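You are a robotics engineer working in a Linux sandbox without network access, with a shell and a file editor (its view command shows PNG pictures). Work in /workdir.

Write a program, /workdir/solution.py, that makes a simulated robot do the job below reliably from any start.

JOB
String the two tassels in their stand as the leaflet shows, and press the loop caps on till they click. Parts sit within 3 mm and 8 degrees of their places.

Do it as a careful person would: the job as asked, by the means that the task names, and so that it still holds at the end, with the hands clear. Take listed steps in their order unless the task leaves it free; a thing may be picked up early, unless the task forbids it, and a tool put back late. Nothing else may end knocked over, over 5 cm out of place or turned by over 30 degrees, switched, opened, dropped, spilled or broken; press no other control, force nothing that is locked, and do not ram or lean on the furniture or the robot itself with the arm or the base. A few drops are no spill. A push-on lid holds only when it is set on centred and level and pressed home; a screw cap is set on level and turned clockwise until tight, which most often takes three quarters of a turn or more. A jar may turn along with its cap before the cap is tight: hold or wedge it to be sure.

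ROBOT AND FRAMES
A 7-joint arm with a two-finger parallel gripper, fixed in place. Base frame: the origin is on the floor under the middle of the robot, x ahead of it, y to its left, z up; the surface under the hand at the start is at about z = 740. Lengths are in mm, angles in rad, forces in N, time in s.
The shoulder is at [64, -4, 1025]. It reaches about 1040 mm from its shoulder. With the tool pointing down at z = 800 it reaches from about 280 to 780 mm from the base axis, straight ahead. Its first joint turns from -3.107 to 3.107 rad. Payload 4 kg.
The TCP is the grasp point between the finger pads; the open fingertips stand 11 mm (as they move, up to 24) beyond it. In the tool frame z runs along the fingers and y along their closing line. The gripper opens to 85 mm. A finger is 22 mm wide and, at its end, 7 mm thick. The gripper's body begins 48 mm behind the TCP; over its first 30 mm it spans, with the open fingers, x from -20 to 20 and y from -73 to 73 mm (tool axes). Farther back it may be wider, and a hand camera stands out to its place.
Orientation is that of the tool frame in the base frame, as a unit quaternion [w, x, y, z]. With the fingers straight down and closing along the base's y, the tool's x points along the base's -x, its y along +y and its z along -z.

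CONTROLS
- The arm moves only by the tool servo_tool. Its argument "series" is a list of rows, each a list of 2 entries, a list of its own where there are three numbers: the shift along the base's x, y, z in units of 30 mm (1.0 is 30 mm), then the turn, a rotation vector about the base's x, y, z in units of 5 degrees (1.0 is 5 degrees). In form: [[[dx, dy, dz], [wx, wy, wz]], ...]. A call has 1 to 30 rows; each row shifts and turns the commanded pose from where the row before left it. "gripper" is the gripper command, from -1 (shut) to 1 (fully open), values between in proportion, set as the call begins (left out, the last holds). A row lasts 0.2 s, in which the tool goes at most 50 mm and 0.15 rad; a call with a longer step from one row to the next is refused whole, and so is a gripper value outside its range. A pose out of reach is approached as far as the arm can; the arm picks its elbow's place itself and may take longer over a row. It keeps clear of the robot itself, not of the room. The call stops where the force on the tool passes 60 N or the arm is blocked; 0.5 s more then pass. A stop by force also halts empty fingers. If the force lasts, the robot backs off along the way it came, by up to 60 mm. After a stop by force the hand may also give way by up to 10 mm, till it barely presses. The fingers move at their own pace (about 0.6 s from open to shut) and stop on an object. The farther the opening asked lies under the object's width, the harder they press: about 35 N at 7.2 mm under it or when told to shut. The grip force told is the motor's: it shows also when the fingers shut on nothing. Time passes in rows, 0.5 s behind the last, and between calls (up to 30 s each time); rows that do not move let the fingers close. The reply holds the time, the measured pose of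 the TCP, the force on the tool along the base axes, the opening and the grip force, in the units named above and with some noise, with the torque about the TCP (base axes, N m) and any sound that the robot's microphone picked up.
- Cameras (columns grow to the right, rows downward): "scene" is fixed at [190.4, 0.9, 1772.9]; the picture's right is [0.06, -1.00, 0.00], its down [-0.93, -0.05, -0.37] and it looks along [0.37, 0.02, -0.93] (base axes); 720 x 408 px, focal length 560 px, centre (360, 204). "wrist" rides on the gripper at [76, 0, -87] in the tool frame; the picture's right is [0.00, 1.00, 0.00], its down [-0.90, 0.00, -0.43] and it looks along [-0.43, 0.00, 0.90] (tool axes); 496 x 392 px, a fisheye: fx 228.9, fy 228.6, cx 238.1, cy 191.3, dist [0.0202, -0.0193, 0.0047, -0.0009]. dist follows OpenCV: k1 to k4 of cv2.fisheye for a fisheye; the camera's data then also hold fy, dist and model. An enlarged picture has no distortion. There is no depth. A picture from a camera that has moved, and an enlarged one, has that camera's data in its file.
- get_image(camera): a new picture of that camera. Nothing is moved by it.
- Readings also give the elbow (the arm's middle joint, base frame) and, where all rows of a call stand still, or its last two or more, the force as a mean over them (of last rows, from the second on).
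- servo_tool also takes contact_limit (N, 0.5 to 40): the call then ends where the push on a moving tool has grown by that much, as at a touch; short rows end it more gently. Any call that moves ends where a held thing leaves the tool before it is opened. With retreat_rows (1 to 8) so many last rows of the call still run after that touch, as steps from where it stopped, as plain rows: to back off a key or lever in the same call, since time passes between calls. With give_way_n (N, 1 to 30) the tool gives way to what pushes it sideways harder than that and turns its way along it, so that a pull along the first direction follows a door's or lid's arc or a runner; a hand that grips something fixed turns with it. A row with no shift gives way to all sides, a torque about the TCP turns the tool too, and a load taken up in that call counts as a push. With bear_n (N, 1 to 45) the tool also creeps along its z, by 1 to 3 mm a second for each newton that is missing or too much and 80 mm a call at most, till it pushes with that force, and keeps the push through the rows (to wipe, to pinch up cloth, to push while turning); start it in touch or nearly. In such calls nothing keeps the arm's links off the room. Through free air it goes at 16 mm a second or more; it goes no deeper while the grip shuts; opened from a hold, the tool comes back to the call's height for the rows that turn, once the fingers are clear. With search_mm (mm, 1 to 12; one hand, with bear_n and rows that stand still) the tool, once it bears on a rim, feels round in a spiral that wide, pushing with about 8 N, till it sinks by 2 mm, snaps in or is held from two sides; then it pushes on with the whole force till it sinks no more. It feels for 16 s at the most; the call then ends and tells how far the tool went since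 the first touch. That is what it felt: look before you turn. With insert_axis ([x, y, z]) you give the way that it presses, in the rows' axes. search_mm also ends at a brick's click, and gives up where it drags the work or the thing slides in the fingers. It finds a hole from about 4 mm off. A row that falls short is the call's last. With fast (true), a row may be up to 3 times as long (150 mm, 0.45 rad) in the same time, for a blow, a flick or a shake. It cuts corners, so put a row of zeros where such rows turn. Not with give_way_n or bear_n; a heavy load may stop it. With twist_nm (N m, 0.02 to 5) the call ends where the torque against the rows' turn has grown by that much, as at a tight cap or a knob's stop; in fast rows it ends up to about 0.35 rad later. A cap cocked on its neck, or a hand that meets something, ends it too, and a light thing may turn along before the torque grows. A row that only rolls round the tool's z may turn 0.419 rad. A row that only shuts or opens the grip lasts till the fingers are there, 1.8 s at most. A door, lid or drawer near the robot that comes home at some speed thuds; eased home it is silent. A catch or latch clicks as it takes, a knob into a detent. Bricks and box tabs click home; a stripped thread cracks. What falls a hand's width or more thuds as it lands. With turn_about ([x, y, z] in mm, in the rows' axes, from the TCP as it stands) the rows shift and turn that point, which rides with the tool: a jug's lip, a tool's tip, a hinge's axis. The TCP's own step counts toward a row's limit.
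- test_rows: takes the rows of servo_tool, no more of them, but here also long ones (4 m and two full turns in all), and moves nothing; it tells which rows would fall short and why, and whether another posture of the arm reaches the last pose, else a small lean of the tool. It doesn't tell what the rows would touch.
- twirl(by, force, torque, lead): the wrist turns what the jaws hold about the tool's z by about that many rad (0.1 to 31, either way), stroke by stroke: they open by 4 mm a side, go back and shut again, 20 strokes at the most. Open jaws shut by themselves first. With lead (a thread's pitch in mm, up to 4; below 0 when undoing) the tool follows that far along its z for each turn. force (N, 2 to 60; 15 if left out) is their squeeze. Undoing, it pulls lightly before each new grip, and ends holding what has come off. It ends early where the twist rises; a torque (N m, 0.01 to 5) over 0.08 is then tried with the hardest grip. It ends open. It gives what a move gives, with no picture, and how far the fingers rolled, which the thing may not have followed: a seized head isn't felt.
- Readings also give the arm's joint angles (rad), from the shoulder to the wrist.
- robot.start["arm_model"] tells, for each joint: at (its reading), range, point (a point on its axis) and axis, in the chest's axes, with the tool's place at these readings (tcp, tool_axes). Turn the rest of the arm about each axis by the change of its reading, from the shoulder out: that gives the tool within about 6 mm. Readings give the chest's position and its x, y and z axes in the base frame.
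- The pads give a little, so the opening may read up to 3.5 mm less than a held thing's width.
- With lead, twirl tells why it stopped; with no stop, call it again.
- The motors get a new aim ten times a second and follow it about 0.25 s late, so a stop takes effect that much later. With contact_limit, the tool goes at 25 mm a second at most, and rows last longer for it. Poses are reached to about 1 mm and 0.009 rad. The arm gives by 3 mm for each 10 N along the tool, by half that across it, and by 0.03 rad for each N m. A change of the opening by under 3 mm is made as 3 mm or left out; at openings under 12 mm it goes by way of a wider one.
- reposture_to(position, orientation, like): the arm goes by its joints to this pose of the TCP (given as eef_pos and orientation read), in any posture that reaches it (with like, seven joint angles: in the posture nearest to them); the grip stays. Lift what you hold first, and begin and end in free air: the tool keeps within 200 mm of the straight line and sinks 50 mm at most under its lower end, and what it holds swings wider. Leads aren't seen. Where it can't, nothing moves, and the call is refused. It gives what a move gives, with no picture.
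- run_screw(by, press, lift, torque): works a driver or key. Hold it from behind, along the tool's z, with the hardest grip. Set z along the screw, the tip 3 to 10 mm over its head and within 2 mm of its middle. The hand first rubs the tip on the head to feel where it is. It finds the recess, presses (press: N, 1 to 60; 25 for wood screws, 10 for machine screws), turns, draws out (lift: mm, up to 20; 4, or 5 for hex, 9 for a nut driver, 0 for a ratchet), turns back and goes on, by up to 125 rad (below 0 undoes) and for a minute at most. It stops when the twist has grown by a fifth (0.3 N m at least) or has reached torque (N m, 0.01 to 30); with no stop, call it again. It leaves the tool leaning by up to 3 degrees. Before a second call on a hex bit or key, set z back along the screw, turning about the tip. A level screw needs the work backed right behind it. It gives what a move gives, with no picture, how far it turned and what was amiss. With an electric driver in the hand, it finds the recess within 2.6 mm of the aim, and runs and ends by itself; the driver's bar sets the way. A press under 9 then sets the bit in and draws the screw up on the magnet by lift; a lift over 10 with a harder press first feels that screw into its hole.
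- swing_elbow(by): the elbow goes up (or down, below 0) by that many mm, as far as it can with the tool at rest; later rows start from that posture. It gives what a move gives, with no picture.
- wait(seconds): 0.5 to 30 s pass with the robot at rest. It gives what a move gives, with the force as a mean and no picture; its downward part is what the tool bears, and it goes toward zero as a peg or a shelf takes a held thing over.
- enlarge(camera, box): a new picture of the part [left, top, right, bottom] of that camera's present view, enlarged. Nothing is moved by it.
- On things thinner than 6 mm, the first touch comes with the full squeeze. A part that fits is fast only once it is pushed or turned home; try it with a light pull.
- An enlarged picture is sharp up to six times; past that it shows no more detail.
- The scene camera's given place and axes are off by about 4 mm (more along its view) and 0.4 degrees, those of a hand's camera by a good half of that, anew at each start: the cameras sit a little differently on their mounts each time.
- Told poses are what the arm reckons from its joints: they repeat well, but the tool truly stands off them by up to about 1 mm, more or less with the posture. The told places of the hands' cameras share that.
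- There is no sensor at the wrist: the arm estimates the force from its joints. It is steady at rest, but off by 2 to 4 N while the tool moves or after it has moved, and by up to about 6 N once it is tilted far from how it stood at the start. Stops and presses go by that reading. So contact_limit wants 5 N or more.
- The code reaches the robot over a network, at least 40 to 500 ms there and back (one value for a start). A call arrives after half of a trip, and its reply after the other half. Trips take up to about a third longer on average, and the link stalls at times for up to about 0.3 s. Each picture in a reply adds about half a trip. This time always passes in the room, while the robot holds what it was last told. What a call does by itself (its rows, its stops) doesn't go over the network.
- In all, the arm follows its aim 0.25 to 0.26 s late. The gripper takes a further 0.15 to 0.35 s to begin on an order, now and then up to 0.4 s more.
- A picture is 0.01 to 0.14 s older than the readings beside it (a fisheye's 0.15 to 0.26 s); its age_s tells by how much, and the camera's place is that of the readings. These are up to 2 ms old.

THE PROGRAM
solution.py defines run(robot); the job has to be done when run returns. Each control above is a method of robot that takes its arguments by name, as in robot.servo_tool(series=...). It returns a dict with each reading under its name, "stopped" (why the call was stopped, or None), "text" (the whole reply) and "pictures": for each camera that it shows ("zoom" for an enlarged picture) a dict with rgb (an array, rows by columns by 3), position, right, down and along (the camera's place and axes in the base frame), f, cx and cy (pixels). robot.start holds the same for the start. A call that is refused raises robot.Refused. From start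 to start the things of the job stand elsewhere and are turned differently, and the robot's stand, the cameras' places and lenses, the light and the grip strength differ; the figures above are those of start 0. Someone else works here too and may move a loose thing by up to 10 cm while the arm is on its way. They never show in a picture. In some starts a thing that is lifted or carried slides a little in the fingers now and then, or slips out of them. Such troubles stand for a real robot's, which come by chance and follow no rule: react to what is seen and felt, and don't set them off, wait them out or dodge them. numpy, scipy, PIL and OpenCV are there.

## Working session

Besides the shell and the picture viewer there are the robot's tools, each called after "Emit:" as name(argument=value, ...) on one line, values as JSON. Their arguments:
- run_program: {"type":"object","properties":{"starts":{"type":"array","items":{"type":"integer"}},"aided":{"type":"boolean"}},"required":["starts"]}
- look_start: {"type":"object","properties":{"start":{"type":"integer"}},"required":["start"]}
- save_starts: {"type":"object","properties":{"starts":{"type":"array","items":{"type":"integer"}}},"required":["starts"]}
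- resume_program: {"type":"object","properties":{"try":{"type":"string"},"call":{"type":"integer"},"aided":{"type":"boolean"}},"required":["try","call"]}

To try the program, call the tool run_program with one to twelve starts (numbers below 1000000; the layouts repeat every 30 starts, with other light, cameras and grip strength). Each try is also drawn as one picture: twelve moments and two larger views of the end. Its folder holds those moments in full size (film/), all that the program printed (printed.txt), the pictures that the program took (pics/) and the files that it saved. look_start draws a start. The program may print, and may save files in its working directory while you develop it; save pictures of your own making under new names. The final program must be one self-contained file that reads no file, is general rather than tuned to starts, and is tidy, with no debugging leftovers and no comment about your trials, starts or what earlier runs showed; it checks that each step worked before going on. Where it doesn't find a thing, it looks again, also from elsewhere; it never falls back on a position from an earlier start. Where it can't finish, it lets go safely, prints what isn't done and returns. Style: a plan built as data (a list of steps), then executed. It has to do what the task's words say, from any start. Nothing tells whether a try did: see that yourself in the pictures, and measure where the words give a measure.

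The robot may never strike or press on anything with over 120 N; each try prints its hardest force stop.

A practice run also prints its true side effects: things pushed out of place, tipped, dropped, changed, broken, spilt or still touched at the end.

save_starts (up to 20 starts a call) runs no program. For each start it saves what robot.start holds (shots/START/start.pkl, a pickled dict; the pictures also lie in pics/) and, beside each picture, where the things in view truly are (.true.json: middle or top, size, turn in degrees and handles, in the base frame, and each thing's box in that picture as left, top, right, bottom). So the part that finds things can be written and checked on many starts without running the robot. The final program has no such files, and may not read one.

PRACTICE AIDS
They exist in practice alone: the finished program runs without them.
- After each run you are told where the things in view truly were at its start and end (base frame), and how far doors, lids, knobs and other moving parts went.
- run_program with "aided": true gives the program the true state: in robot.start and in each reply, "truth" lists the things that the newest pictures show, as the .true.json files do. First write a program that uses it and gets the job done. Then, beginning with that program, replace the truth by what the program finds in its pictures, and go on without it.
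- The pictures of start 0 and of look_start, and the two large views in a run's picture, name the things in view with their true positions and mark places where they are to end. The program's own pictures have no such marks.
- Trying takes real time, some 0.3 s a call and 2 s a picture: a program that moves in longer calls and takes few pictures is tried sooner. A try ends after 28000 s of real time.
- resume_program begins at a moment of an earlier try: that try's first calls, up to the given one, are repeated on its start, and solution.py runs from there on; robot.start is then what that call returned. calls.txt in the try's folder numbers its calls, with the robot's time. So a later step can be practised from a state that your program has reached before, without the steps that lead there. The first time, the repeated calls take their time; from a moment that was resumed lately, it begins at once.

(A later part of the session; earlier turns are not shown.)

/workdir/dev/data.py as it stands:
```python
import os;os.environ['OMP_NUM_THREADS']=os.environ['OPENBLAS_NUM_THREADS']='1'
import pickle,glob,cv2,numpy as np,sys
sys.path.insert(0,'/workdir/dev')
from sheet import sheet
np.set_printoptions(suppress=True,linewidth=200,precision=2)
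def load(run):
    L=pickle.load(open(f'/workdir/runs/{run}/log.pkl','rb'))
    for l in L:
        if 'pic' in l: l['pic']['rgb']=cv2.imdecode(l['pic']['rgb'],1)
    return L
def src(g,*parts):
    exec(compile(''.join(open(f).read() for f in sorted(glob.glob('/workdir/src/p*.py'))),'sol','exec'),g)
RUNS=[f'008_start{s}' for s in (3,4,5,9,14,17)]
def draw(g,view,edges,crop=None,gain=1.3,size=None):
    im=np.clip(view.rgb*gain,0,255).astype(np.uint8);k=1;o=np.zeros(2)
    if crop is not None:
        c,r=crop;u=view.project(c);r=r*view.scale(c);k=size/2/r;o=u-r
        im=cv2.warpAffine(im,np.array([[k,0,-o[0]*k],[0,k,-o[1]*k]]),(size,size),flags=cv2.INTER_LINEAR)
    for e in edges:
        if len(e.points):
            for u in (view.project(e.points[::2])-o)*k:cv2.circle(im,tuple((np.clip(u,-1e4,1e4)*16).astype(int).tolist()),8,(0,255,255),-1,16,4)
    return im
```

```bash
cd /workdir && cat src/p3_arm.py src/p4_bench.py
```

```text
# ---------------------------------------------------------------- the arm

CRUISE_Z = 1015.0       # an empty hand with its TCP at this height clears everything on the table
UPPER_ARM, FOREARM, HAND_LENGTH = 420.8, 314.3, 309.5
WRIST_REACH = (275.0, 724.0)
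WIDE_OPEN = 85.0
CAMERA = Pose(np.array([[0, -0.9029, -0.4298], [1, 0, 0], [0, -0.4298, 0.9029]]), np.array([75.6, -0.5, -87.5]))
RAISED = {1: 0.0, 3: 1.5}       # shoulder and elbow angles at which the hand is high however the wrist turns
STILL = [[0.0, 0.0, 0.0], [0.0, 0.0, 0.0]]


class Arm:
    """Moves the tool by poses and takes pictures with its camera."""

    def __init__(self, robot):
        self.robot = robot
        self.model = {name: np.array(values) for name, values in robot.start["arm_model"].items()}
        self.chest = Pose(np.transpose(robot.start["chest axes"]), np.array(robot.start["chest position"]))
        self.shoulder = self.chest(self.model["point"][0] * [1, 1, 0])
        self.lens = robot.start["pictures"]["wrist"]
        self.mount = Pose(np.eye(3), np.zeros(3))       # the true camera in the frame of the told one
        self.cast = np.zeros(3, np.float32)
        self.clicks = 0
        self.note(robot.start)
        self.aim = self.pose

    def note(self, reply):
        self.reply = reply
        self.clicks += any(line.startswith("heard") and ("snap" in line or "click" in line)
                           for line in reply["text"].splitlines())
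        w, x, y, z = reply["orientation"]
        self.pose = Pose(Rotation.from_quat([x, y, z, w]).as_matrix(), np.array(reply["eef_pos"], float))

    def wrist(self, pose):
        return pose.at - HAND_LENGTH * pose.z - self.shoulder

    def posture(self, pose):
        """Joint angles with the elbow up that reach a pose, or None."""
        wrist = self.wrist(pose)
        distance, outward = np.linalg.norm(wrist), np.hypot(*wrist[:2])
        if not WRIST_REACH[0] < distance < WRIST_REACH[1] or outward < 200:
            return None
        elbow = np.arccos((distance ** 2 - UPPER_ARM ** 2 - FOREARM ** 2) / (2 * UPPER_ARM * FOREARM))
        swing = np.arctan2(wrist[1], wrist[0])
        lean = np.arctan2(outward, wrist[2]) - np.arctan2(FOREARM * np.sin(elbow), UPPER_ARM + FOREARM * np.cos(elbow))
        hand = Rotation.from_euler("ZY", [swing, lean + elbow]).as_matrix().T @ pose.axes * [-1, -1, 1]
        options = [(-np.arctan2(s * hand[1, 2], s * hand[0, 2]), s * np.arccos(np.clip(hand[2, 2], -1, 1)),
                    -np.arctan2(s * hand[2, 1], -s * hand[2, 0])) for s in (1, -1)]
        options = [q for q in options if np.all(np.abs(q) < (2.95, 1.97, 2.95))]
        if not options:
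            return None
        return np.r_[swing, lean, 0.0, elbow, min(options, key=lambda q: abs(q[0]) + abs(q[2]))]

    def pose_of(self, joints):
        """The tool's pose at some joint angles."""
        model, pose = self.model, self.chest
        for point, axis, change in zip(model["point"], model["axis"], joints - model["at"]):
            spin = Rotation.from_rotvec(change * axis).as_matrix()
            pose = pose @ Pose(spin, point - spin @ point)
        return pose @ Pose(model["tool_axes"].T, model["tcp"])

    def strain(self, pose):
        """How awkward a pose is to reach: about 0 if it is easy, and infinite if it is out of reach."""
        joints = self.posture(pose)
        if joints is None:
            return np.inf
        distance, (twist, bend, roll) = np.linalg.norm(self.wrist(pose)), np.abs(joints[4:])
        limits = ramp(-distance, -310, -275) + ramp(distance, 695, 725) + ramp(bend, 1.7, 2.0)
        return limits + 0.15 * (twist + roll) + ramp(twist, 2.3, 3.0) + ramp(roll, 2.3, 3.0)

    def above(self, pose, height):
        """A pose raised to a height, and drawn in if that takes it out of reach."""
        raised = pose.moved(UP * max(0.0, height - pose.at[2]))
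        wrist = self.wrist(raised)
        excess = np.hypot(*wrist[:2]) - np.sqrt((WRIST_REACH[1] - 8) ** 2 - wrist[2] ** 2)
        return raised.moved(-max(0.0, excess) * unit(wrist * [1, 1, 0]))

    def rows(self, path):
        return [[((b.at - a.at) / 30).tolist(),
                 (Rotation.from_matrix(b.axes @ a.axes.T).as_rotvec(degrees=True) / 5).tolist()]
                for a, b in zip([self.aim, *path], path)]

    def can_follow(self, path, onward):
        stride = -(-len(path) // (30 - len(onward)))
        return "fall short" not in self.robot.test_rows(series=self.rows([*path[::-stride][::-1], *onward]))["text"]

    def follow(self, path, **options):
        """Goes through the poses, one a row. True if nothing stopped it."""
        for first in range(0, len(path), 30):
            piece, start = path[first:first + 30], self.aim
            self.note(self.robot.servo_tool(series=self.rows(piece), **options))
            self.aim = piece[-1]
            if self.reply["stopped"] or np.linalg.norm(self.pose.at - self.aim.at) > 25:
                way = unit(self.aim.at - start.at)
                reached = start.moved(way * (way @ (self.pose.at - start.at)))
                self.aim = reached if "contact_limit" in options else self.pose
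                return False
        return True

    def line(self, goal, step=40.0):
        twist = Rotation.from_matrix(goal.axes @ self.aim.axes.T).as_rotvec()
        shift = goal.at - self.aim.at
        count = int(np.ceil(max(np.linalg.norm(shift) / step, np.linalg.norm(twist) / 0.12, 1)))
        return [Pose(Rotation.from_rotvec(twist * share).as_matrix() @ self.aim.axes, self.aim.at + shift * share)
                for share in np.arange(1, count + 1) / count]

    def arc(self, goal, step=40.0):
        """A path round the shoulder that keeps the wrist within reach and never winds the hand past its stop."""
        ends = [np.hypot(*self.wrist(pose)[:2]) for pose in (self.aim, goal)]

        def polar(pose):
            offset, (azimuth, slant, roll) = pose.at - self.shoulder, hand_angles(pose.axes)
            twist = wrapped(azimuth - heading(self.wrist(pose)))
            return [heading(offset), np.hypot(*offset[:2]), offset[2], twist, slant, roll]

        def cartesian(bearing, radius, height, twist, slant, roll):
            ahead, aside, _ = HAND_LENGTH * hand_axes(twist, slant, roll)[:, 2]
            ahead += np.clip(np.sqrt(max(radius ** 2 - aside ** 2, 0.0)) - ahead, min(*ends, 310), max(*ends, 640))
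            swing = bearing - heading((ahead, aside))
            return Pose(hand_axes(swing + twist, slant, roll), self.shoulder + turn("Z", swing) @ (ahead, aside, height))

        count = 1
        while True:
            path = [cartesian(*values) for values in np.linspace(polar(self.aim), polar(goal), count + 1)[1:]]
            longest = (np.linalg.norm(self.rows(path), axis=2) / (step / 30, step / 27)).max()
            if longest <= 1:
                return path
            count = int(count * longest) + 1

    def fly(self, path):
        """A move through free air."""
        if not self.follow(path):
            raise Setback(f"a move was cut short ({self.reply['stopped']})")

    def go(self, goal, step=40.0):
        self.fly(self.line(goal, step))

    def feel(self, shift, step, limit):
        """A straight move that ends at a touch. True if it went all the way."""
        return self.follow(self.line(self.aim.moved(shift), step), contact_limit=limit)

    def settle(self, goal, tolerance=0.4):
        """Goes to a nearby pose and trims what the joints' coarse steps leave over."""
        self.go(goal, 15.0)
        for _ in range(5):
            error = goal.at - self.pose.at
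            if np.linalg.norm(error * [1, 1, 0.5]) < tolerance:
                break
            self.go(self.aim.moved(np.clip(0.75 * error, -2, 2)))

    def rise(self, height=CRUISE_Z):
        if self.aim.at[2] < height - 2:
            self.go(self.above(self.aim, height))

    def swing(self, joints):
        """Goes to a posture by the joints. False if the robot finds no way there."""
        pose = self.pose_of(joints)
        x, y, z, w = Rotation.from_matrix(pose.axes).as_quat().tolist()
        try:
            self.note(self.robot.reposture_to(position=pose.at.tolist(), orientation=[w, x, y, z],
                                              like=joints.tolist()))
        except self.robot.Refused:
            return False
        self.aim = self.pose
        if self.reply["stopped"]:
            raise Setback(f"a move was cut short ({self.reply['stopped']})")
        return True

    def reposture(self, goal):
        """Goes by the joints to a pose over a high one, into the elbow-up posture: at once, or else in stages."""
        ends = (self.posture(self.above(goal, goal.at[2] + extra)) for extra in (70, 35, 0))
        end = next((joints for joints in ends if joints is not None), None)
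        self.rise(goal.at[2] + 70)
        if end is None or self.swing(end):
            return
        start = self.reply["joint angles"]
        raised = [[RAISED.get(index, angle) for index, angle in enumerate(joints)] for joints in (start, end)]
        for joints in dotted(np.array([start, *raised, end]), 1.0)[1:]:
            self.swing(joints)

    def travel(self, goal, onward=()):
        """Crosses over the table to a high pose, in a posture from which the onward poses can be reached."""
        self.rise(goal.at[2])
        if not self.can_follow(self.arc(goal), onward):
            self.reposture(goal)
            if not self.can_follow(self.arc(goal), onward):
                raise Setback("the arm finds no way to a pose")
        self.fly(self.arc(goal))
        self.aim = self.aim.moved((self.pose.at - self.aim.at) / 2)     # summed rows drift

    def outlook(self, point, aside, height):
        """A high pose from which the camera looks down on a point, past the fingertips."""
        offset = point - self.shoulder
        lean = np.interp(np.hypot(*offset[:2]), (200, 420, 700, 950), (-18, 0, 0, 22))
        axes, sight = hand_axes(heading(offset), lean + 10), hand_axes(heading(offset), lean)[:, 2]
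        camera = axes @ CAMERA.at
        at = point + sight * (height + camera[2] - point[2]) / sight[2] - camera + aside * axes[:, 1]
        return self.above(Pose(axes, at), height)

    def overlook(self, point, aside=0.0, height=CRUISE_Z):
        """Takes the empty hand over a point, and unwinds the arm if it has become twisted."""
        goal = self.outlook(point, aside, height)
        self.travel(goal)
        joints = self.reply["joint angles"]
        if abs(joints[2]) > 0.9 or abs(joints[4]) > 1.7:
            self.reposture(goal)
            self.travel(goal)

    def open_to(self, width):
        self.note(self.robot.servo_tool(series=[STILL] * 2, gripper=float(np.clip(2 * width / WIDE_OPEN - 1, -1, 1))))

    def grips(self, width):
        """Whether the fingers are pressing on something about so wide."""
        return self.reply["grasp_force"] > 8 and -6.5 < self.reply["opening"] - width < 4

    def fingers(self):
        """What of the hand shows in its camera, as solids."""
        return list(self.pose(hand_corners(self.reply["opening"])[:7]))

    def look(self, point, radius):
        """An enlarged picture of what lies within a radius of a point."""
        x, y, z = (self.pose @ CAMERA).local(point)
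        scale = self.lens["f"] * np.arctan2(np.hypot(x, y), z) / (np.hypot(x, y) + 1e-9)
        size = np.array(self.lens["rgb"].shape[1::-1])
        half = max(size[0] / 12, self.lens["f"] * np.arctan(radius / np.linalg.norm([x, y, z])))
        centre = np.clip([self.lens["cx"] + scale * x, self.lens["cy"] + scale * y], half, size - half)
        self.note(self.robot.wait(seconds=0.5))
        reply = self.robot.enlarge(camera="wrist", box=np.r_[centre - half, centre + half].tolist())
        return View(reply["pictures"]["zoom"], self.mount, self.cast)

    def look_from_two_sides(self, point, radius):
        self.overlook(point, -50)
        first = self.look(point, radius)
        self.go(self.aim.moved(100 * self.aim.axes[:, 1]))
        return [first, self.look(point, radius)]


# ---------------------------------------------------------------- the table

def oblong(points):
    """The frame (x across it, away from the robot) and half sizes of the least rectangle round some points."""
    (x, y), size, angle = cv2.minAreaRect(points[:, :2].astype(np.float32))
    outward = heading((x, y))
    angle = outward + wrapped(angle + 90 * (size[0] > size[1]) - outward, 180)
    return Pose(turn("Z", angle), np.array([x, y, MAT_Z])), np.sort(size) / 2


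def within(frame, half, points):
    """Which points lie over a rectangle."""
    return np.all(np.abs(frame.local(points)[..., :2]) < half, axis=-1)


def spot_mat(views):
    """The rough frame of the mat, or None. The arm may cut it into several patches."""
    trials = []
    for count in (1, 2, 3):
        patches = [view.on_level(patch, MAT_Z) for view in views for patch in view.patches("felt", 7)[:count]]
        patches = [patch for patch in patches if cv2.contourArea(patch[:, :2].astype(np.float32)) > 30000 / count]
        if patches:
            frame, half = oblong(np.vstack(patches))
            trials.append((frame, 1 - np.abs(half / (MAT_HALF - MAT_BORDER) - 1).max()))
    frame, match = best_match(trials or [(None, 0.0)])
    return frame if match > 0.65 else None


def mat_edges(pose, view):
    return [curve_edges(view, pose(rectangle(MAT_HALF - MAT_BORDER, 0.0, 12)), colour="felt")]


def leaflet_edges(pose, view):
    """The lower part of the leaflet's outline, and its picture of the stand from above."""
    face = pose @ Pose(turn("Y", LEAFLET_LEAN - 90), np.zeros(3))
    outline = rectangle((LEAFLET_LENGTH / 2, LEAFLET_HALF), 0.0, 6) + (LEAFLET_LENGTH / 2, 0, 0)
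    return [curve_edges(view, face(outline)).where(outline[:, 0] < 120),
            curve_edges(view, face(rectangle((24.5, 69.5), 0.0, 4) + (43, -128.5, 0)), colour="walnut")]


def spot_stand(view, mat):
    """The rough frame of the stand, or None."""
    for patch in view.patches("walnut", 9):
        frame, half = oblong(view.on_level(patch, MAT_Z + STAND_PLATE))
        if np.all(np.abs(half - STAND_HALF) < 12) and within(mat, MAT_HALF, frame.at):
            return frame
    return None


def socket_edges(pose, view, middles=SOCKET_Y):
    return [curve_edges(view, pose(np.vstack([ring(radius, STAND_TOP, 48) + (0, y, 0) for y in middles])),
                        np.tile(np.cross(UP, ring(1.0, 0.0, 48)), (len(middles), 1)) @ pose.axes.T)
            for radius in SOCKET_RADII]


def stand_edges(pose, view):
    return [curve_edges(view, pose(rectangle(STAND_HALF, STAND_PLATE, 8)), colour="walnut"), *socket_edges(pose, view)]


class Bench:
    """What is known of the table: mat, stand and leaflet, the loose parts, and the tassels so far."""

    def __init__(self, mat, stand, leaflet):
        self.mat, self.stand, self.leaflet = mat, stand, leaflet
        self.card = leaflet(np.vstack([dotted(LEAFLET_SECTION, 9) + (0, y, 0)
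                                       for y in np.linspace(-LEAFLET_HALF, LEAFLET_HALF, 48)]))
        rims = [stand(ring(SOCKET_RADII[1], STAND_TOP, 36) + (0, y, 0)) for y in SOCKET_Y]
        self.fixtures = np.vstack([self.card, stand(rectangle(STAND_HALF, STAND_PLATE, 6)), *rims])
        self.loose = []
        self.tassels = ([], [])

    def level(self, points, margin=0.0):
        """The height of what lies under points: table, mat, stand or leaflet."""
        on_stand, on_leaflet = (np.moveaxis(frame.local(points), -1, 0) for frame in (self.stand, self.leaflet))
        on_card = (np.abs(on_leaflet[1]) < LEAFLET_HALF + margin) & (on_leaflet[0] > -margin)
        on_socket = np.hypot(on_stand[0], np.abs(on_stand[1]) - SOCKET_Y[0]) < SOCKET_RADII[1] + margin
        return np.select(
            [on_socket, within(self.stand, STAND_HALF + margin, points), within(self.mat, MAT_HALF + margin, points), on_card],
            [MAT_Z + STAND_TOP, MAT_Z + STAND_PLATE, MAT_Z, TABLE_Z + (on_leaflet[0] + margin) / np.tan(np.radians(LEAFLET_LEAN))],
            TABLE_Z)

    def ground(self, view, patch, kind):
        """The middle of a part that lies on the ground and shows as a patch."""
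        spot = view.on_level(patch.mean(axis=0), MAT_Z + kind.height / 2)
        return view.on_level(patch.mean(axis=0), min(self.level(spot), MAT_Z + STAND_PLATE) + kind.height / 2)

    def in_the_open(self, view, point):
        """Whether a part can be seen at a point; the leaflet's pictures of parts seem to lie behind it."""
        behind = self.leaflet.local(point)[0] > 10 and overlaps(view, [point], self.card)[0]
        return within(self.mat, TABLE_HALF, point) and not behind

    def seat(self, kind, side):
        """Where a part belongs."""
        tassel = self.tassels[side]
        foot = tassel[0].pose.at if tassel else self.stand((0.0, SOCKET_Y[side], STAND_PLATE))
        return Pose(self.stand.axes, foot + seat_height(kind) * UP)

    def solids(self, parts=()):
        """The solids of the tassels and of some more parts."""
        return [solid for part in (*parts, *self.tassels[0], *self.tassels[1]) for solid in part.solids]

    def obstacles(self, excepted):
        """Points on all that the hand has to keep clear of."""
        parts = [part for part in (*self.loose, *self.tassels[0], *self.tassels[1]) if part not in excepted]
        return np.vstack([self.fixtures, *(part.points for part in parts)])

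    def forget(self, spot):
        self.loose = [part for part in self.loose if np.linalg.norm(part.middle - spot) > 19]

    def note(self, part):
        self.forget(part.middle)
        self.loose.append(part)

    def take_in(self, view, fingers):
        """Notes the loose parts in a wide picture, and forgets those that it shows to have gone."""
        for part in list(self.loose):
            body, others = part.solids[0], self.solids(other for other in self.loose if other is not part)
            if (view.shows(body).all() and view.filled(part.kind.colour, view.project(body)) < 0.05
                    and not (view.cover([body]) & view.cover(others + fingers)).any()):
                self.loose.remove(part)
        for part in spot_parts(view, self.ground, self.solids() + fingers):
            if self.in_the_open(view, part.middle):
                self.note(part)

    def traces(self, kind, view, fingers):
        """Where a part may lie half hidden: at patches of its colour that no noted part accounts for."""
        scale = view.f / (view.camera.at[2] - MAT_Z)
        spots = [self.ground(view, patch, kind)
                 for patch in view.without(self.solids(self.loose) + fingers).patches(kind.colour, 6 * scale)
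                 if 0.5 < cv2.contourArea(patch) / (kind.radius * scale) ** 2 < 6]
        return [Part.along(kind, spot, UP) for spot in spots if self.in_the_open(view, spot)]

    def at_rest(self, part, views):
        """A measured part, fitted again as standing or lying on level ground, where it nearly does so."""
        if part.kind.reversible and part.pose.z[2] < 0:
            part = part.flipped()
        flat = self.level(part.points, 2).max() == self.level(part.middle, -4)
        frame = turn("Z", heading(part.pose.z))
        if part.tilt < (18 if flat else 7):
            tilt = 0.0
        elif flat and part.kind is CAP and abs(part.tilt - 90) < 10:
            tilt = 90.0
        else:
            return part
        rested = part.turned(frame @ turn("Y", tilt - part.tilt) @ frame.T @ part.pose.axes)
        gap = rested.solids[0][:, 2].min() - self.level(rested.middle)
        if abs(gap) > 6:
            return part
        slack = ((4.0, 4.0, 0.01), (15.0 if tilt else 0.01, 0.01, 10.0))
        return refine(Part(part.kind, rested.pose.moved(-gap * UP)), views, (2.5, 1.5, 1, 0.7), slack, frame)[0]
```

```bash
cd /workdir && cat src/p5_planner.py; cat dev/wrap.py; cat dev/lg.py; cat dev/ed.py
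```

```text
# ---------------------------------------------------------------- planning grasps

SKY_Z = 990.0           # nothing on the table reaches higher
CARRY_Z = 795.0         # no loose bead reaches higher
CARRY_STEP = 18.0
SPARE = 12.0            # how much wider than a part the fingers open round it
BEST_SLANT = {SKIRT: 56.0, CAP: 56.0}       # of the fingers against a part's axis
BEAD_SLANT = 38.0

# Places on a finger pad, from the middle of its tip, and how far within its edges each one lies.
PAD_SPOTS = np.array(list(product(np.arange(-9.5, 9.6, 0.5), [0.0], -np.arange(1.5, 8.1, 0.5))))
PAD_MARGINS = np.sort([11 - np.abs(PAD_SPOTS[:, 0]), -PAD_SPOTS[:, 2]], axis=0).T @ (0.95, 0.05)


@dataclass
class Grasp:
    """How a part is held."""
    kind: Kind
    grip: Pose          # the part in the tool frame
    width: float

    def tool(self, part_pose):
        return part_pose @ self.grip.inverse()

    def part(self, tool):
        return Part(self.kind, tool @ self.grip)

    def hang(self, tool):
        """How far the part, and how far the hand, reach below the TCP."""
        return np.array([tool.at[2] - points[..., 2].min()
                         for points in (self.part(tool).points, tool(hand_corners(self.width)))])


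class Planner:
    """Chooses how to hold parts, so that the arm reaches both ends of their way and the hand touches nothing else."""

    def __init__(self, arm, bench):
        self.arm, self.bench = arm, bench

    def aloft(self, grasp, tool):
        return self.arm.above(tool, max(CRUISE_Z, SKY_Z + grasp.hang(tool).max()))

    def low_way(self, grasp, goal):
        """A gentle path to a place over a pose, on which a held part is lifted no higher than it has to be."""
        held, obstacles = Part(grasp.kind, grasp.grip).points, self.bench.obstacles([])
        boxes = np.vstack([hand_boxes(grasp.width), [(held.min(axis=0), held.max(axis=0))]])
        obstacles = obstacles[obstacles[:, 2] > CARRY_Z - 10]
        path = [self.arm.aim]
        for pose in self.arm.arc(Pose(goal.axes, np.r_[goal.at[:2], path[0].at[2]]), CARRY_STEP):
            pose = pose.moved(UP * (max(path[-1].at[2], CARRY_Z + grasp.hang(pose).max()) - pose.at[2]))
            ceiling = self.aloft(grasp, pose).at[2]
            while pose.at[2] < ceiling and (self.arm.posture(pose) is None or hand_gap(boxes, pose.local(obstacles)) < 25):
                pose = pose.moved(CARRY_STEP / 2 * UP)
            while path[-1].at[2] < pose.at[2] - CARRY_STEP:
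                path.append(path[-1].moved(CARRY_STEP * UP))
            path.append(pose)
        return path[1:]

    def descent(self, grasp, tool):
        """The way down to a part: high over it, with the fingers just over it, and round it."""
        closing = tool.axes[:, 1]
        depth = grasp.part(tool).solids[0][:, 2].max() - tool(hand_corners(grasp.width)[:2])[..., 2].min()
        hover = tool.moved(unit(UP - closing[2] * closing) * (depth + 18))
        return [self.aloft(grasp, hover), hover, tool]

    def descent_cost(self, grasp, tool, obstacles):
        high, hover, _ = way = self.descent(grasp, tool)
        strain = max(self.arm.strain(pose) for pose in way)
        body = tool(hand_corners(grasp.width + SPARE)[4:])
        x, y, _ = self.bench.mat.local(body).T
        by_a_wall = x.max() > TABLE_HALF[0] or np.abs(y).max() > TABLE_HALF[1]
        if strain == np.inf or by_a_wall or np.min(body[..., 2] - self.bench.level(body, 40)) < 8:
            return np.inf
        boxes, gap = hand_boxes(grasp.width + SPARE), np.inf
        obstacles = obstacles[np.linalg.norm((obstacles - tool((0, 0, -130)))[:, :2], axis=1) < 300]
        for at in dotted(np.array([tool.at, hover.at, high.at]), 30):
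            gap = min(gap, hand_gap(boxes, Pose(tool.axes, at).local(obstacles[obstacles[:, 2] > at[2] - 60])))
            if gap < 2:
                return np.inf
        return strain + 6 * ramp(-gap, -14, -2) ** 2

    def holds(self, part, direct):
        """Ways to put the fingers round a part, likeliest first: cost, tool axes, part, z of the grip, width."""
        kind, bearing = part.kind, heading(part.middle - self.arm.shoulder)
        best = BEST_SLANT.get(kind, BEAD_SLANT)
        variants = [(0.0, part)] + [(0.0, part.flipped())] * (kind.reversible and direct)
        if kind in (BALL, SMALL) and not direct:
            variants += [(10.0, part.turned(np.eye(3)))]
        if kind is CAP:
            variants += [(1.5, part.turned(turn("Z", skew) @ part.pose.axes)) for skew in (-12, 12)]
        slants = wrapped(best + np.arange(0, 360, 6))
        angles = np.array(list(product(range(0, 360, 10), slants[(-56 < slants) & (slants < 105)] if direct else slants)))
        hands = turn("ZY", angles * [1, -1]) * [1, -1, -1]
        options = []
        for extra, variant in variants:
            tilt = angle_between(variant.pose.z, UP)
            frame = turn("ZY", [heading(variant.pose.z) if 1 < tilt < 179 else bearing, tilt])
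            costs = extra + 0.05 * np.abs(wrapped(angles[:, 1] - best))
            options += [(cost, axes, variant, kind.waist, kind.width) for cost, axes in zip(costs, frame @ hands)]
        if not direct and kind is not SKIRT:
            length = part.pose.local(part.points)[:, 2].max()
            endwise = part.pose.axes @ turn("ZX", list(product(range(0, 360, 6), (90, -90))))
            options += [(8.0, axes, part, length / 2, length) for axes in endwise]
        options = [(cost + 6 * abs(axes[2, 1]), axes, *rest) for cost, axes, *rest in options
                   if axes[2, 2] < -0.3 and abs(axes[2, 1]) < 0.6]
        return sorted(options, key=lambda option: option[0])

    def deepest(self, part, axes, waist, width, direct):
        """The grasp that has a part farthest within the pads while they clear the ground, and by how much."""
        ys = np.linspace(width / 2, (width + SPARE) / 2 + 7.5, 3)
        finger = [*product((-11, 0, 11), ys, (0, -8)), *product((-11, 11), ys[::2], (-16, -24, -32)),
                  *product((-7, 7), [ys[-1] + 7.5], [-6])]
        pads = np.vstack([finger, np.multiply(finger, (1, -1, 1))]) @ axes.T
        tips = part.pose(waist * UP) - PAD_SPOTS @ axes.T
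        points = tips[:, None] + pads
        fits = np.min(points[..., 2] - self.bench.level(points, 2.2), axis=1) > 1.1
        if direct:
            fits &= np.min((points - part.pose.at) @ part.pose.z, axis=1) > (-2.0 if part.kind is CAP else 0.8)
        best = (PAD_MARGINS * fits).argmax()
        tool = Pose(axes, tips[best] - fingertip(width) * axes[:, 2])
        return Grasp(part.kind, tool.inverse() @ part.pose, width), PAD_MARGINS[best] * fits[best]

    def grasp(self, part, side=None):
        """The best grasp of a loose part, or None; given a side, one with which it can be seated there."""
        direct, obstacles = side is not None, self.bench.obstacles([part])
        least, chosen, seatings = np.inf, None, {}
        for cost, axes, variant, waist, width in self.holds(part, direct):
            if cost >= least:
                break
            if cost + self.arm.strain(Pose(axes, part.middle - 17 * axes[:, 2])) >= least:
                continue
            grasp, margin = self.deepest(variant, axes, waist, width, direct)
            cost += 0.4 * max(0.0, min(part.kind.waist / 2, 5) - margin) ** 2
            if margin < 1.5 or cost >= least or hand_gap(hand_boxes(width)[6:], Part(part.kind, grasp.grip).points) < 5:
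                continue
            cost += self.descent_cost(grasp, grasp.tool(variant.pose), obstacles)
            if direct and cost < least:
                key = tuple(grasp.grip.z.round(2))
                if key not in seatings:
                    seatings[key] = self.seating(grasp, side)[0]
                cost += seatings[key]
            if cost < least:
                least, chosen = cost, (grasp, grasp.tool(variant.pose))
        return chosen

    def approach(self, grasp, tool):
        """The way to a seat: two poses from which the camera sees past the held part, and one over the seat."""
        kind = grasp.kind
        over = tool.moved((entry_depth(kind) + 12) * UP)
        back = np.cross(tool.axes[:, 1], UP) * np.sign(tool.axes[2, 0] + 0.3)
        shift = 60 * back + 30 * UP if kind is SKIRT else 45 * back
        return [over.moved(shift + aside * tool.axes[:, 1]) for aside in (-40, 40)] + [over]

    def seating(self, grasp, side):
        """The cost and the tool's pose of the best way to seat a held part; the cost is infinite if there is none."""
        seat, tassel = self.bench.seat(grasp.kind, side), self.bench.tassels[side]
        boxes, obstacles = hand_boxes(grasp.width + SPARE), self.bench.obstacles(tassel)
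        obstacles = obstacles[obstacles[:, 2] > seat.at[2] - 90]
        tools = [grasp.tool(seat.spun(yaw)) for yaw in range(0, 360, 10)]
        least, chosen = np.inf, None
        if any(hand_gap(boxes[4:], tools[0].local(part.points)) < 4 for part in tassel):
            return least, chosen
        for strain, tool in sorted(((self.arm.strain(tool), tool) for tool in tools), key=lambda pair: pair[0]):
            if strain >= least:
                break
            way = [*self.approach(grasp, tool), tool]
            gap = min(hand_gap(boxes, pose.local(obstacles)) for pose in way)
            cost = max(self.arm.strain(pose) for pose in way) + 4 * ramp(-gap, -16, -5) ** 2
            if gap > 5 and cost < least:
                least, chosen = cost, tool
        return least, chosen

    def laying(self, grasp, side):
        """The tool's pose that lays a held part on a free spot, from where it can be taken to a side; or None."""
        def unrest(slant):
            tool = Pose(hand_axes(0.0, slant), np.zeros(3))
            tilt, (part, hand) = grasp.part(tool).tilt, grasp.hang(tool)
            on_its_side = abs(tilt - 90) + 10 * (grasp.kind.width / grasp.kind.height) ** 2
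            return min(tilt, on_its_side) + 5 * max(0.0, hand - part) + 0.02 * abs(slant - 20)

        bench, obstacles = self.bench, self.bench.obstacles([])
        slant = min(range(-38, 62), key=unrest)
        spots = bench.mat(list(product(range(-290, 100, 60), range(-360, 361, 60), [0])))
        spots = [spot for spot in spots if np.ptp(bench.level(spot + ring(45.0, 0.0, 16))) == 0
                 and np.linalg.norm((obstacles - spot)[:, :2], axis=1).min() > 55]
        spots.sort(key=lambda spot: abs(np.hypot(*(spot - self.arm.shoulder)[:2]) - 540))
        for spot, twist in product(spots[:12], (0, 30, -30, 60, -60, 90, -90, 130, -130)):
            tool = Pose(hand_axes(heading(spot - self.arm.shoulder) + twist, slant), spot)
            tool = tool.moved(UP * (bench.level(spot) - spot[2] + max(grasp.hang(tool) + (0.7, 1.2))))
            part = grasp.part(tool)
            clear = min(np.linalg.norm((obstacles - point)[:, :2], axis=1).min() for point in part.points[::7]) > 12
            if clear and self.descent_cost(grasp, tool, obstacles) < np.inf and (side is None or self.grasp(part, side)):
                return tool
        return None




# ======== dev logging ========
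import pickle as _pk, sys as _sys, traceback as _tb, time as _tm
np.set_printoptions(suppress=True,linewidth=200,precision=1)
_LOG=[];_F=open('trace.txt','w');_CALLS=[]
def _p(*a): print(len(_CALLS),*a,file=_F,flush=True)
class _Rob:
    def __init__(s,r): s.r=r;s.start=r.start;s.Refused=r.Refused;s.truth=[]
    def __getattr__(s,n):
        def f(**k):
            try: rep=getattr(s.r,n)(**k)
            except s.Refused as e:
                _CALLS.append((n,k,str(e)));_p('REFUSED',n,str(e)[:150]);raise
            d={a:b for a,b in rep.items() if a!='pictures'}
            d['pictures']={c:{a:(cv2.imencode('.png',b)[1] if a=='rgb' else b) for a,b in p.items()} for c,p in rep.get('pictures',{}).items()}
            _CALLS.append((n,k,d))
            if d['pictures']: s.truth=rep.get('truth',[])
            if rep.get('stopped'): _p('  stopped',n,rep['stopped'][:110],rep.get('eef_pos'),rep.get('wrist_force'))
            for ln in rep['text'].split('\n'):
                if any(w in ln for w in('sound','heard','click','thud','microphone')): _p('  SOUND',ln[:200])
            if n=='test_rows' and 'fall short' in rep['text']: _p('  short',rep['text'][:200].replace('\n',' '))
            if n=='reposture_to': _p('  reposture',np.array(rep['joint angles']))
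            return rep
        return f
_run=run;_fit=fit
def fit(pose,views,*a,**k):
    r=_fit(pose,views,*a,**k);st=[f.name for f in _tb.extract_stack()[-6:-1] if f.name[0] not in '_<']
    _LOG.append(dict(st=st,call=len(_CALLS),views=[getattr(v,'call',None) for v in views],pose=(pose.axes,pose.at),out=(r[0].axes,r[0].at),match=r[1],step=_S.get('step')))
    return r
_look=Arm.look;_S={}
def _l(s,*a,**k):
    v=_look(s,*a,**k);v.call=len(_CALLS)-1;return v
Arm.look=_l
def _true(job,part):
    k=part.kind;c=part.pose(UP*(92 if k is SKIRT else 15.8 if k is CAP else k.height/2))
    T=[t for t in job.robot.truth if t['name']==k.name]
    if not T: return ''
    t=min(T,key=lambda t:np.linalg.norm(t['centre']-c));return f"err {c-t['centre']} tilt {t['tilt']} yaw {t['yaw']}"
def _wrap(cls,name,after):
    if not hasattr(cls,name): return
    f=getattr(cls,name)
    def _g(s,*a,**k):
        n=len(_LOG);before=getattr(s,'grasp',None);t=_tm.process_time()
        try: r=f(s,*a,**k)
        except Setback as e:
            _p('  FAIL',name,e,[round(float(l['match']),2) for l in _LOG[n:]][-8:]);raise
        _S['t']=_tm.process_time()-t
        _p(' ',name,after(s,r,a,before),'m',round(float(max([l['match'] for l in _LOG[n:]] or [0])),2));return r
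    setattr(cls,name,_g)
def _last(kind): return Part(kind,Pose(*_LOG[-1]['out']))
def _phi(g): return round(np.degrees(np.arctan2(g.grip.z[0],-g.grip.z[2])),1)
_wrap(Job,'measure',lambda s,r,a,b:r and f"{s.bench.mat.local(r.middle)} tilt {r.tilt:.0f} {_true(s,r)}")
_wrap(Job,'calibrate',lambda s,r,a,b:(_S.update(mount=(s.arm.mount.axes,s.arm.mount.at),cast=s.arm.cast),s.arm.mount.at,s.arm.cast*100)[1:])
_wrap(Planner,'grasp',lambda s,r,a,b:r and f"phi {_phi(r[0])} spot {r[0].grip(r[0].kind.waist*UP)-fingertip(r[0].width)*UP} hand {hand_angles(r[1].axes)} t {_S['t']:.1f}")
_wrap(Job,'pick',lambda s,r,a,b:f"open {s.arm.reply['opening']} shift {_LOG[-1]['out'][1]-_LOG[-1]['pose'][1]}")
_wrap(Job,'look_at_held',lambda s,r,a,b:f"slid {s.grasp.grip(b.kind.waist*UP)-b.grip(b.kind.waist*UP)} turned {Rotation.from_matrix(s.grasp.grip.axes@b.grip.axes.T).as_rotvec(degrees=True)} {_true(s,s.grasp.part(s.arm.pose))}")
_wrap(Job,'locate_stem',lambda s,r,a,b:s.bench.stand.local(r))
_wrap(Job,'locate_socket',lambda s,r,a,b:s.bench.stand.local(r))
_wrap(Job,'line_up',lambda s,r,a,b:f"{s.arm.pose.at-r.at} hand {hand_angles(r.axes)} j {np.array(s.arm.reply['joint angles'])} F {s.arm.reply['wrist_force']}")
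_wrap(Job,'lower',lambda s,r,a,b:f"{s.arm.pose.at-a[0].at} F {s.arm.reply['wrist_force']}")
_wrap(Planner,'low_way',lambda s,r,a,b:f"n {len(r)} z {[int(p.at[2]) for p in r[::5]]} t {_S['t']:.1f}")
_wrap(Job,'lay_down',lambda s,r,a,b:s.bench.mat.local(r.middle))
_wrap(Job,'inspect',lambda s,r,a,b:f"{'ok' if r else 'NONE'} {_last(a[0]).middle-Part(a[0],s.bench.seat(*a)).middle} tilt {_last(a[0]).tilt:.1f} twist {s.loop_twist(_last(a[0])):.1f} {_true(s,_last(a[0]))}")
_wrap(Job,'take_loop',lambda s,r,a,b:f"open {s.arm.reply['opening']} at {s.arm.pose.at} shift {_LOG[-1]['out'][1]-_LOG[-1]['pose'][1]}")
_wrap(Job,'press_till_click',lambda s,r,a,b:[(c[2]['eef_pos'][2],c[2]['wrist_force'][2]) for c in _CALLS[-6:] if 'eef_pos' in c[2] and 'wrist_force' in c[2]])
_co=Job.carry_out
def _c(s,step,**k):
    _S['step']=step.text;_p('STEP',step.text,'t',s.arm.reply['clock'],len(s.bench.loose) if s.bench else '');return _co(s,step,**k)
Job.carry_out=_c
def run(robot):
    r=_Rob(robot)
    try: _run(r)
    finally:
        _pk.dump(dict(start=robot.start,calls=_CALLS,fits=_LOG,S=_S),open('log.pkl','wb'))
from data import *
src(globals())
class Log:
    def __init__(s,run):
        s.run=run;d=pickle.load(open(f'/workdir/runs/{run}/log.pkl','rb'));s.__dict__.update(d)
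        s.mount=Pose(*s.S['mount']) if 'mount' in s.S else None;s.cast=s.S.get('cast',0.)
    def pic(s,i):
        p=dict(list(s.calls[i][2]['pictures'].values())[0]);p['rgb']=cv2.imdecode(p['rgb'],1);return p
    def view(s,i): return View(s.pic(i),s.mount,s.cast)
    def tool(s,i):
        r=s.calls[i][2];w,x,y,z=r['orientation'];return Pose(Rotation.from_quat([x,y,z,w]).as_matrix(),np.array(r['eef_pos']))
    def truth(s,i): return s.calls[i][2].get('truth',[])
    def pics(s,a=0,b=10**9): return [i for i,c in enumerate(s.calls) if a<=i<b and c[0]=='enlarge']
    def show(s,a,b):
        for i in range(a,min(b,len(s.calls))):
            n,k,r=s.calls[i]
            if isinstance(r,str):print(i,n,r[:100]);continue
            print(i,n,(np.sum(k['series'],0)[0]*30).round(1) if 'series' in k else '',{a:round(b,2) for a,b in k.items() if a in('gripper','contact_limit')} or '',r.get('eef_pos'),r.get('wrist_force'),r.get('opening'),r.get('grasp_force'),(r['stopped'] or '')[:60],{a:b for a,b in r.items() if 'sound' in a} or '')
def kind_of(f):
    return SKIRT if 'skirt' in f['step'] else [k for k in KINDS if k.name in f['step']][0]
def crops(L,pt,idx,r=40,size=220):
    ims=[];lab=[]
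    for i in idx:
        v=L.view(i)
        if v.shows(np.array(pt,float)): ims.append(draw(0,v,[],(np.array(pt,float),r),size=size));lab.append(f'{i} {v.scale(np.array(pt,float)):.1f}')
    return ims,lab
def samples(what,kind=None):
    for s in (pickle.load(open(f,'rb')) for f in sorted(glob.glob(f'/workdir/dev/smp/*:{what}:{kind.name if kind else "*"}'))):
        if s['what']==what and (kind is None or s['kind']==kind.name):
            s['k']=[k for k in KINDS if k.name==s['kind']][0];s['pose']=Pose(*s['pose']);s['tool']=Pose(*s['tool'])
            s['views']=[View(dict(p,rgb=cv2.imdecode(p['rgb'],1)),Pose(*s['mount']),s['cast']) for p in s['pics']];s['id']=f"{s['run']}:{s['call']}"
            yield s
def err(part,t):
    k=part.kind;return part.pose(UP*(92 if k is SKIRT else 15.8 if k is CAP else k.height/2))-t['centre']
class F:
    def __init__(s,n):
        import glob;s.p=glob.glob(f'/workdir/src/p{n}*.py')[0] if isinstance(n,int) else '/workdir/'+n;s.t=open(s.p).read()
    def rep(s,a,b,count=1):
        assert s.t.count(a)==count,(s.t.count(a),a);s.t=s.t.replace(a,b);open(s.p,'w').write(s.t);return s
    def between(s,a,b,new):
        i=s.t.index(a);j=s.t.index(b,i) if b else len(s.t);s.t=s.t[:i]+new+s.t[j:];open(s.p,'w').write(s.t);return s
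```

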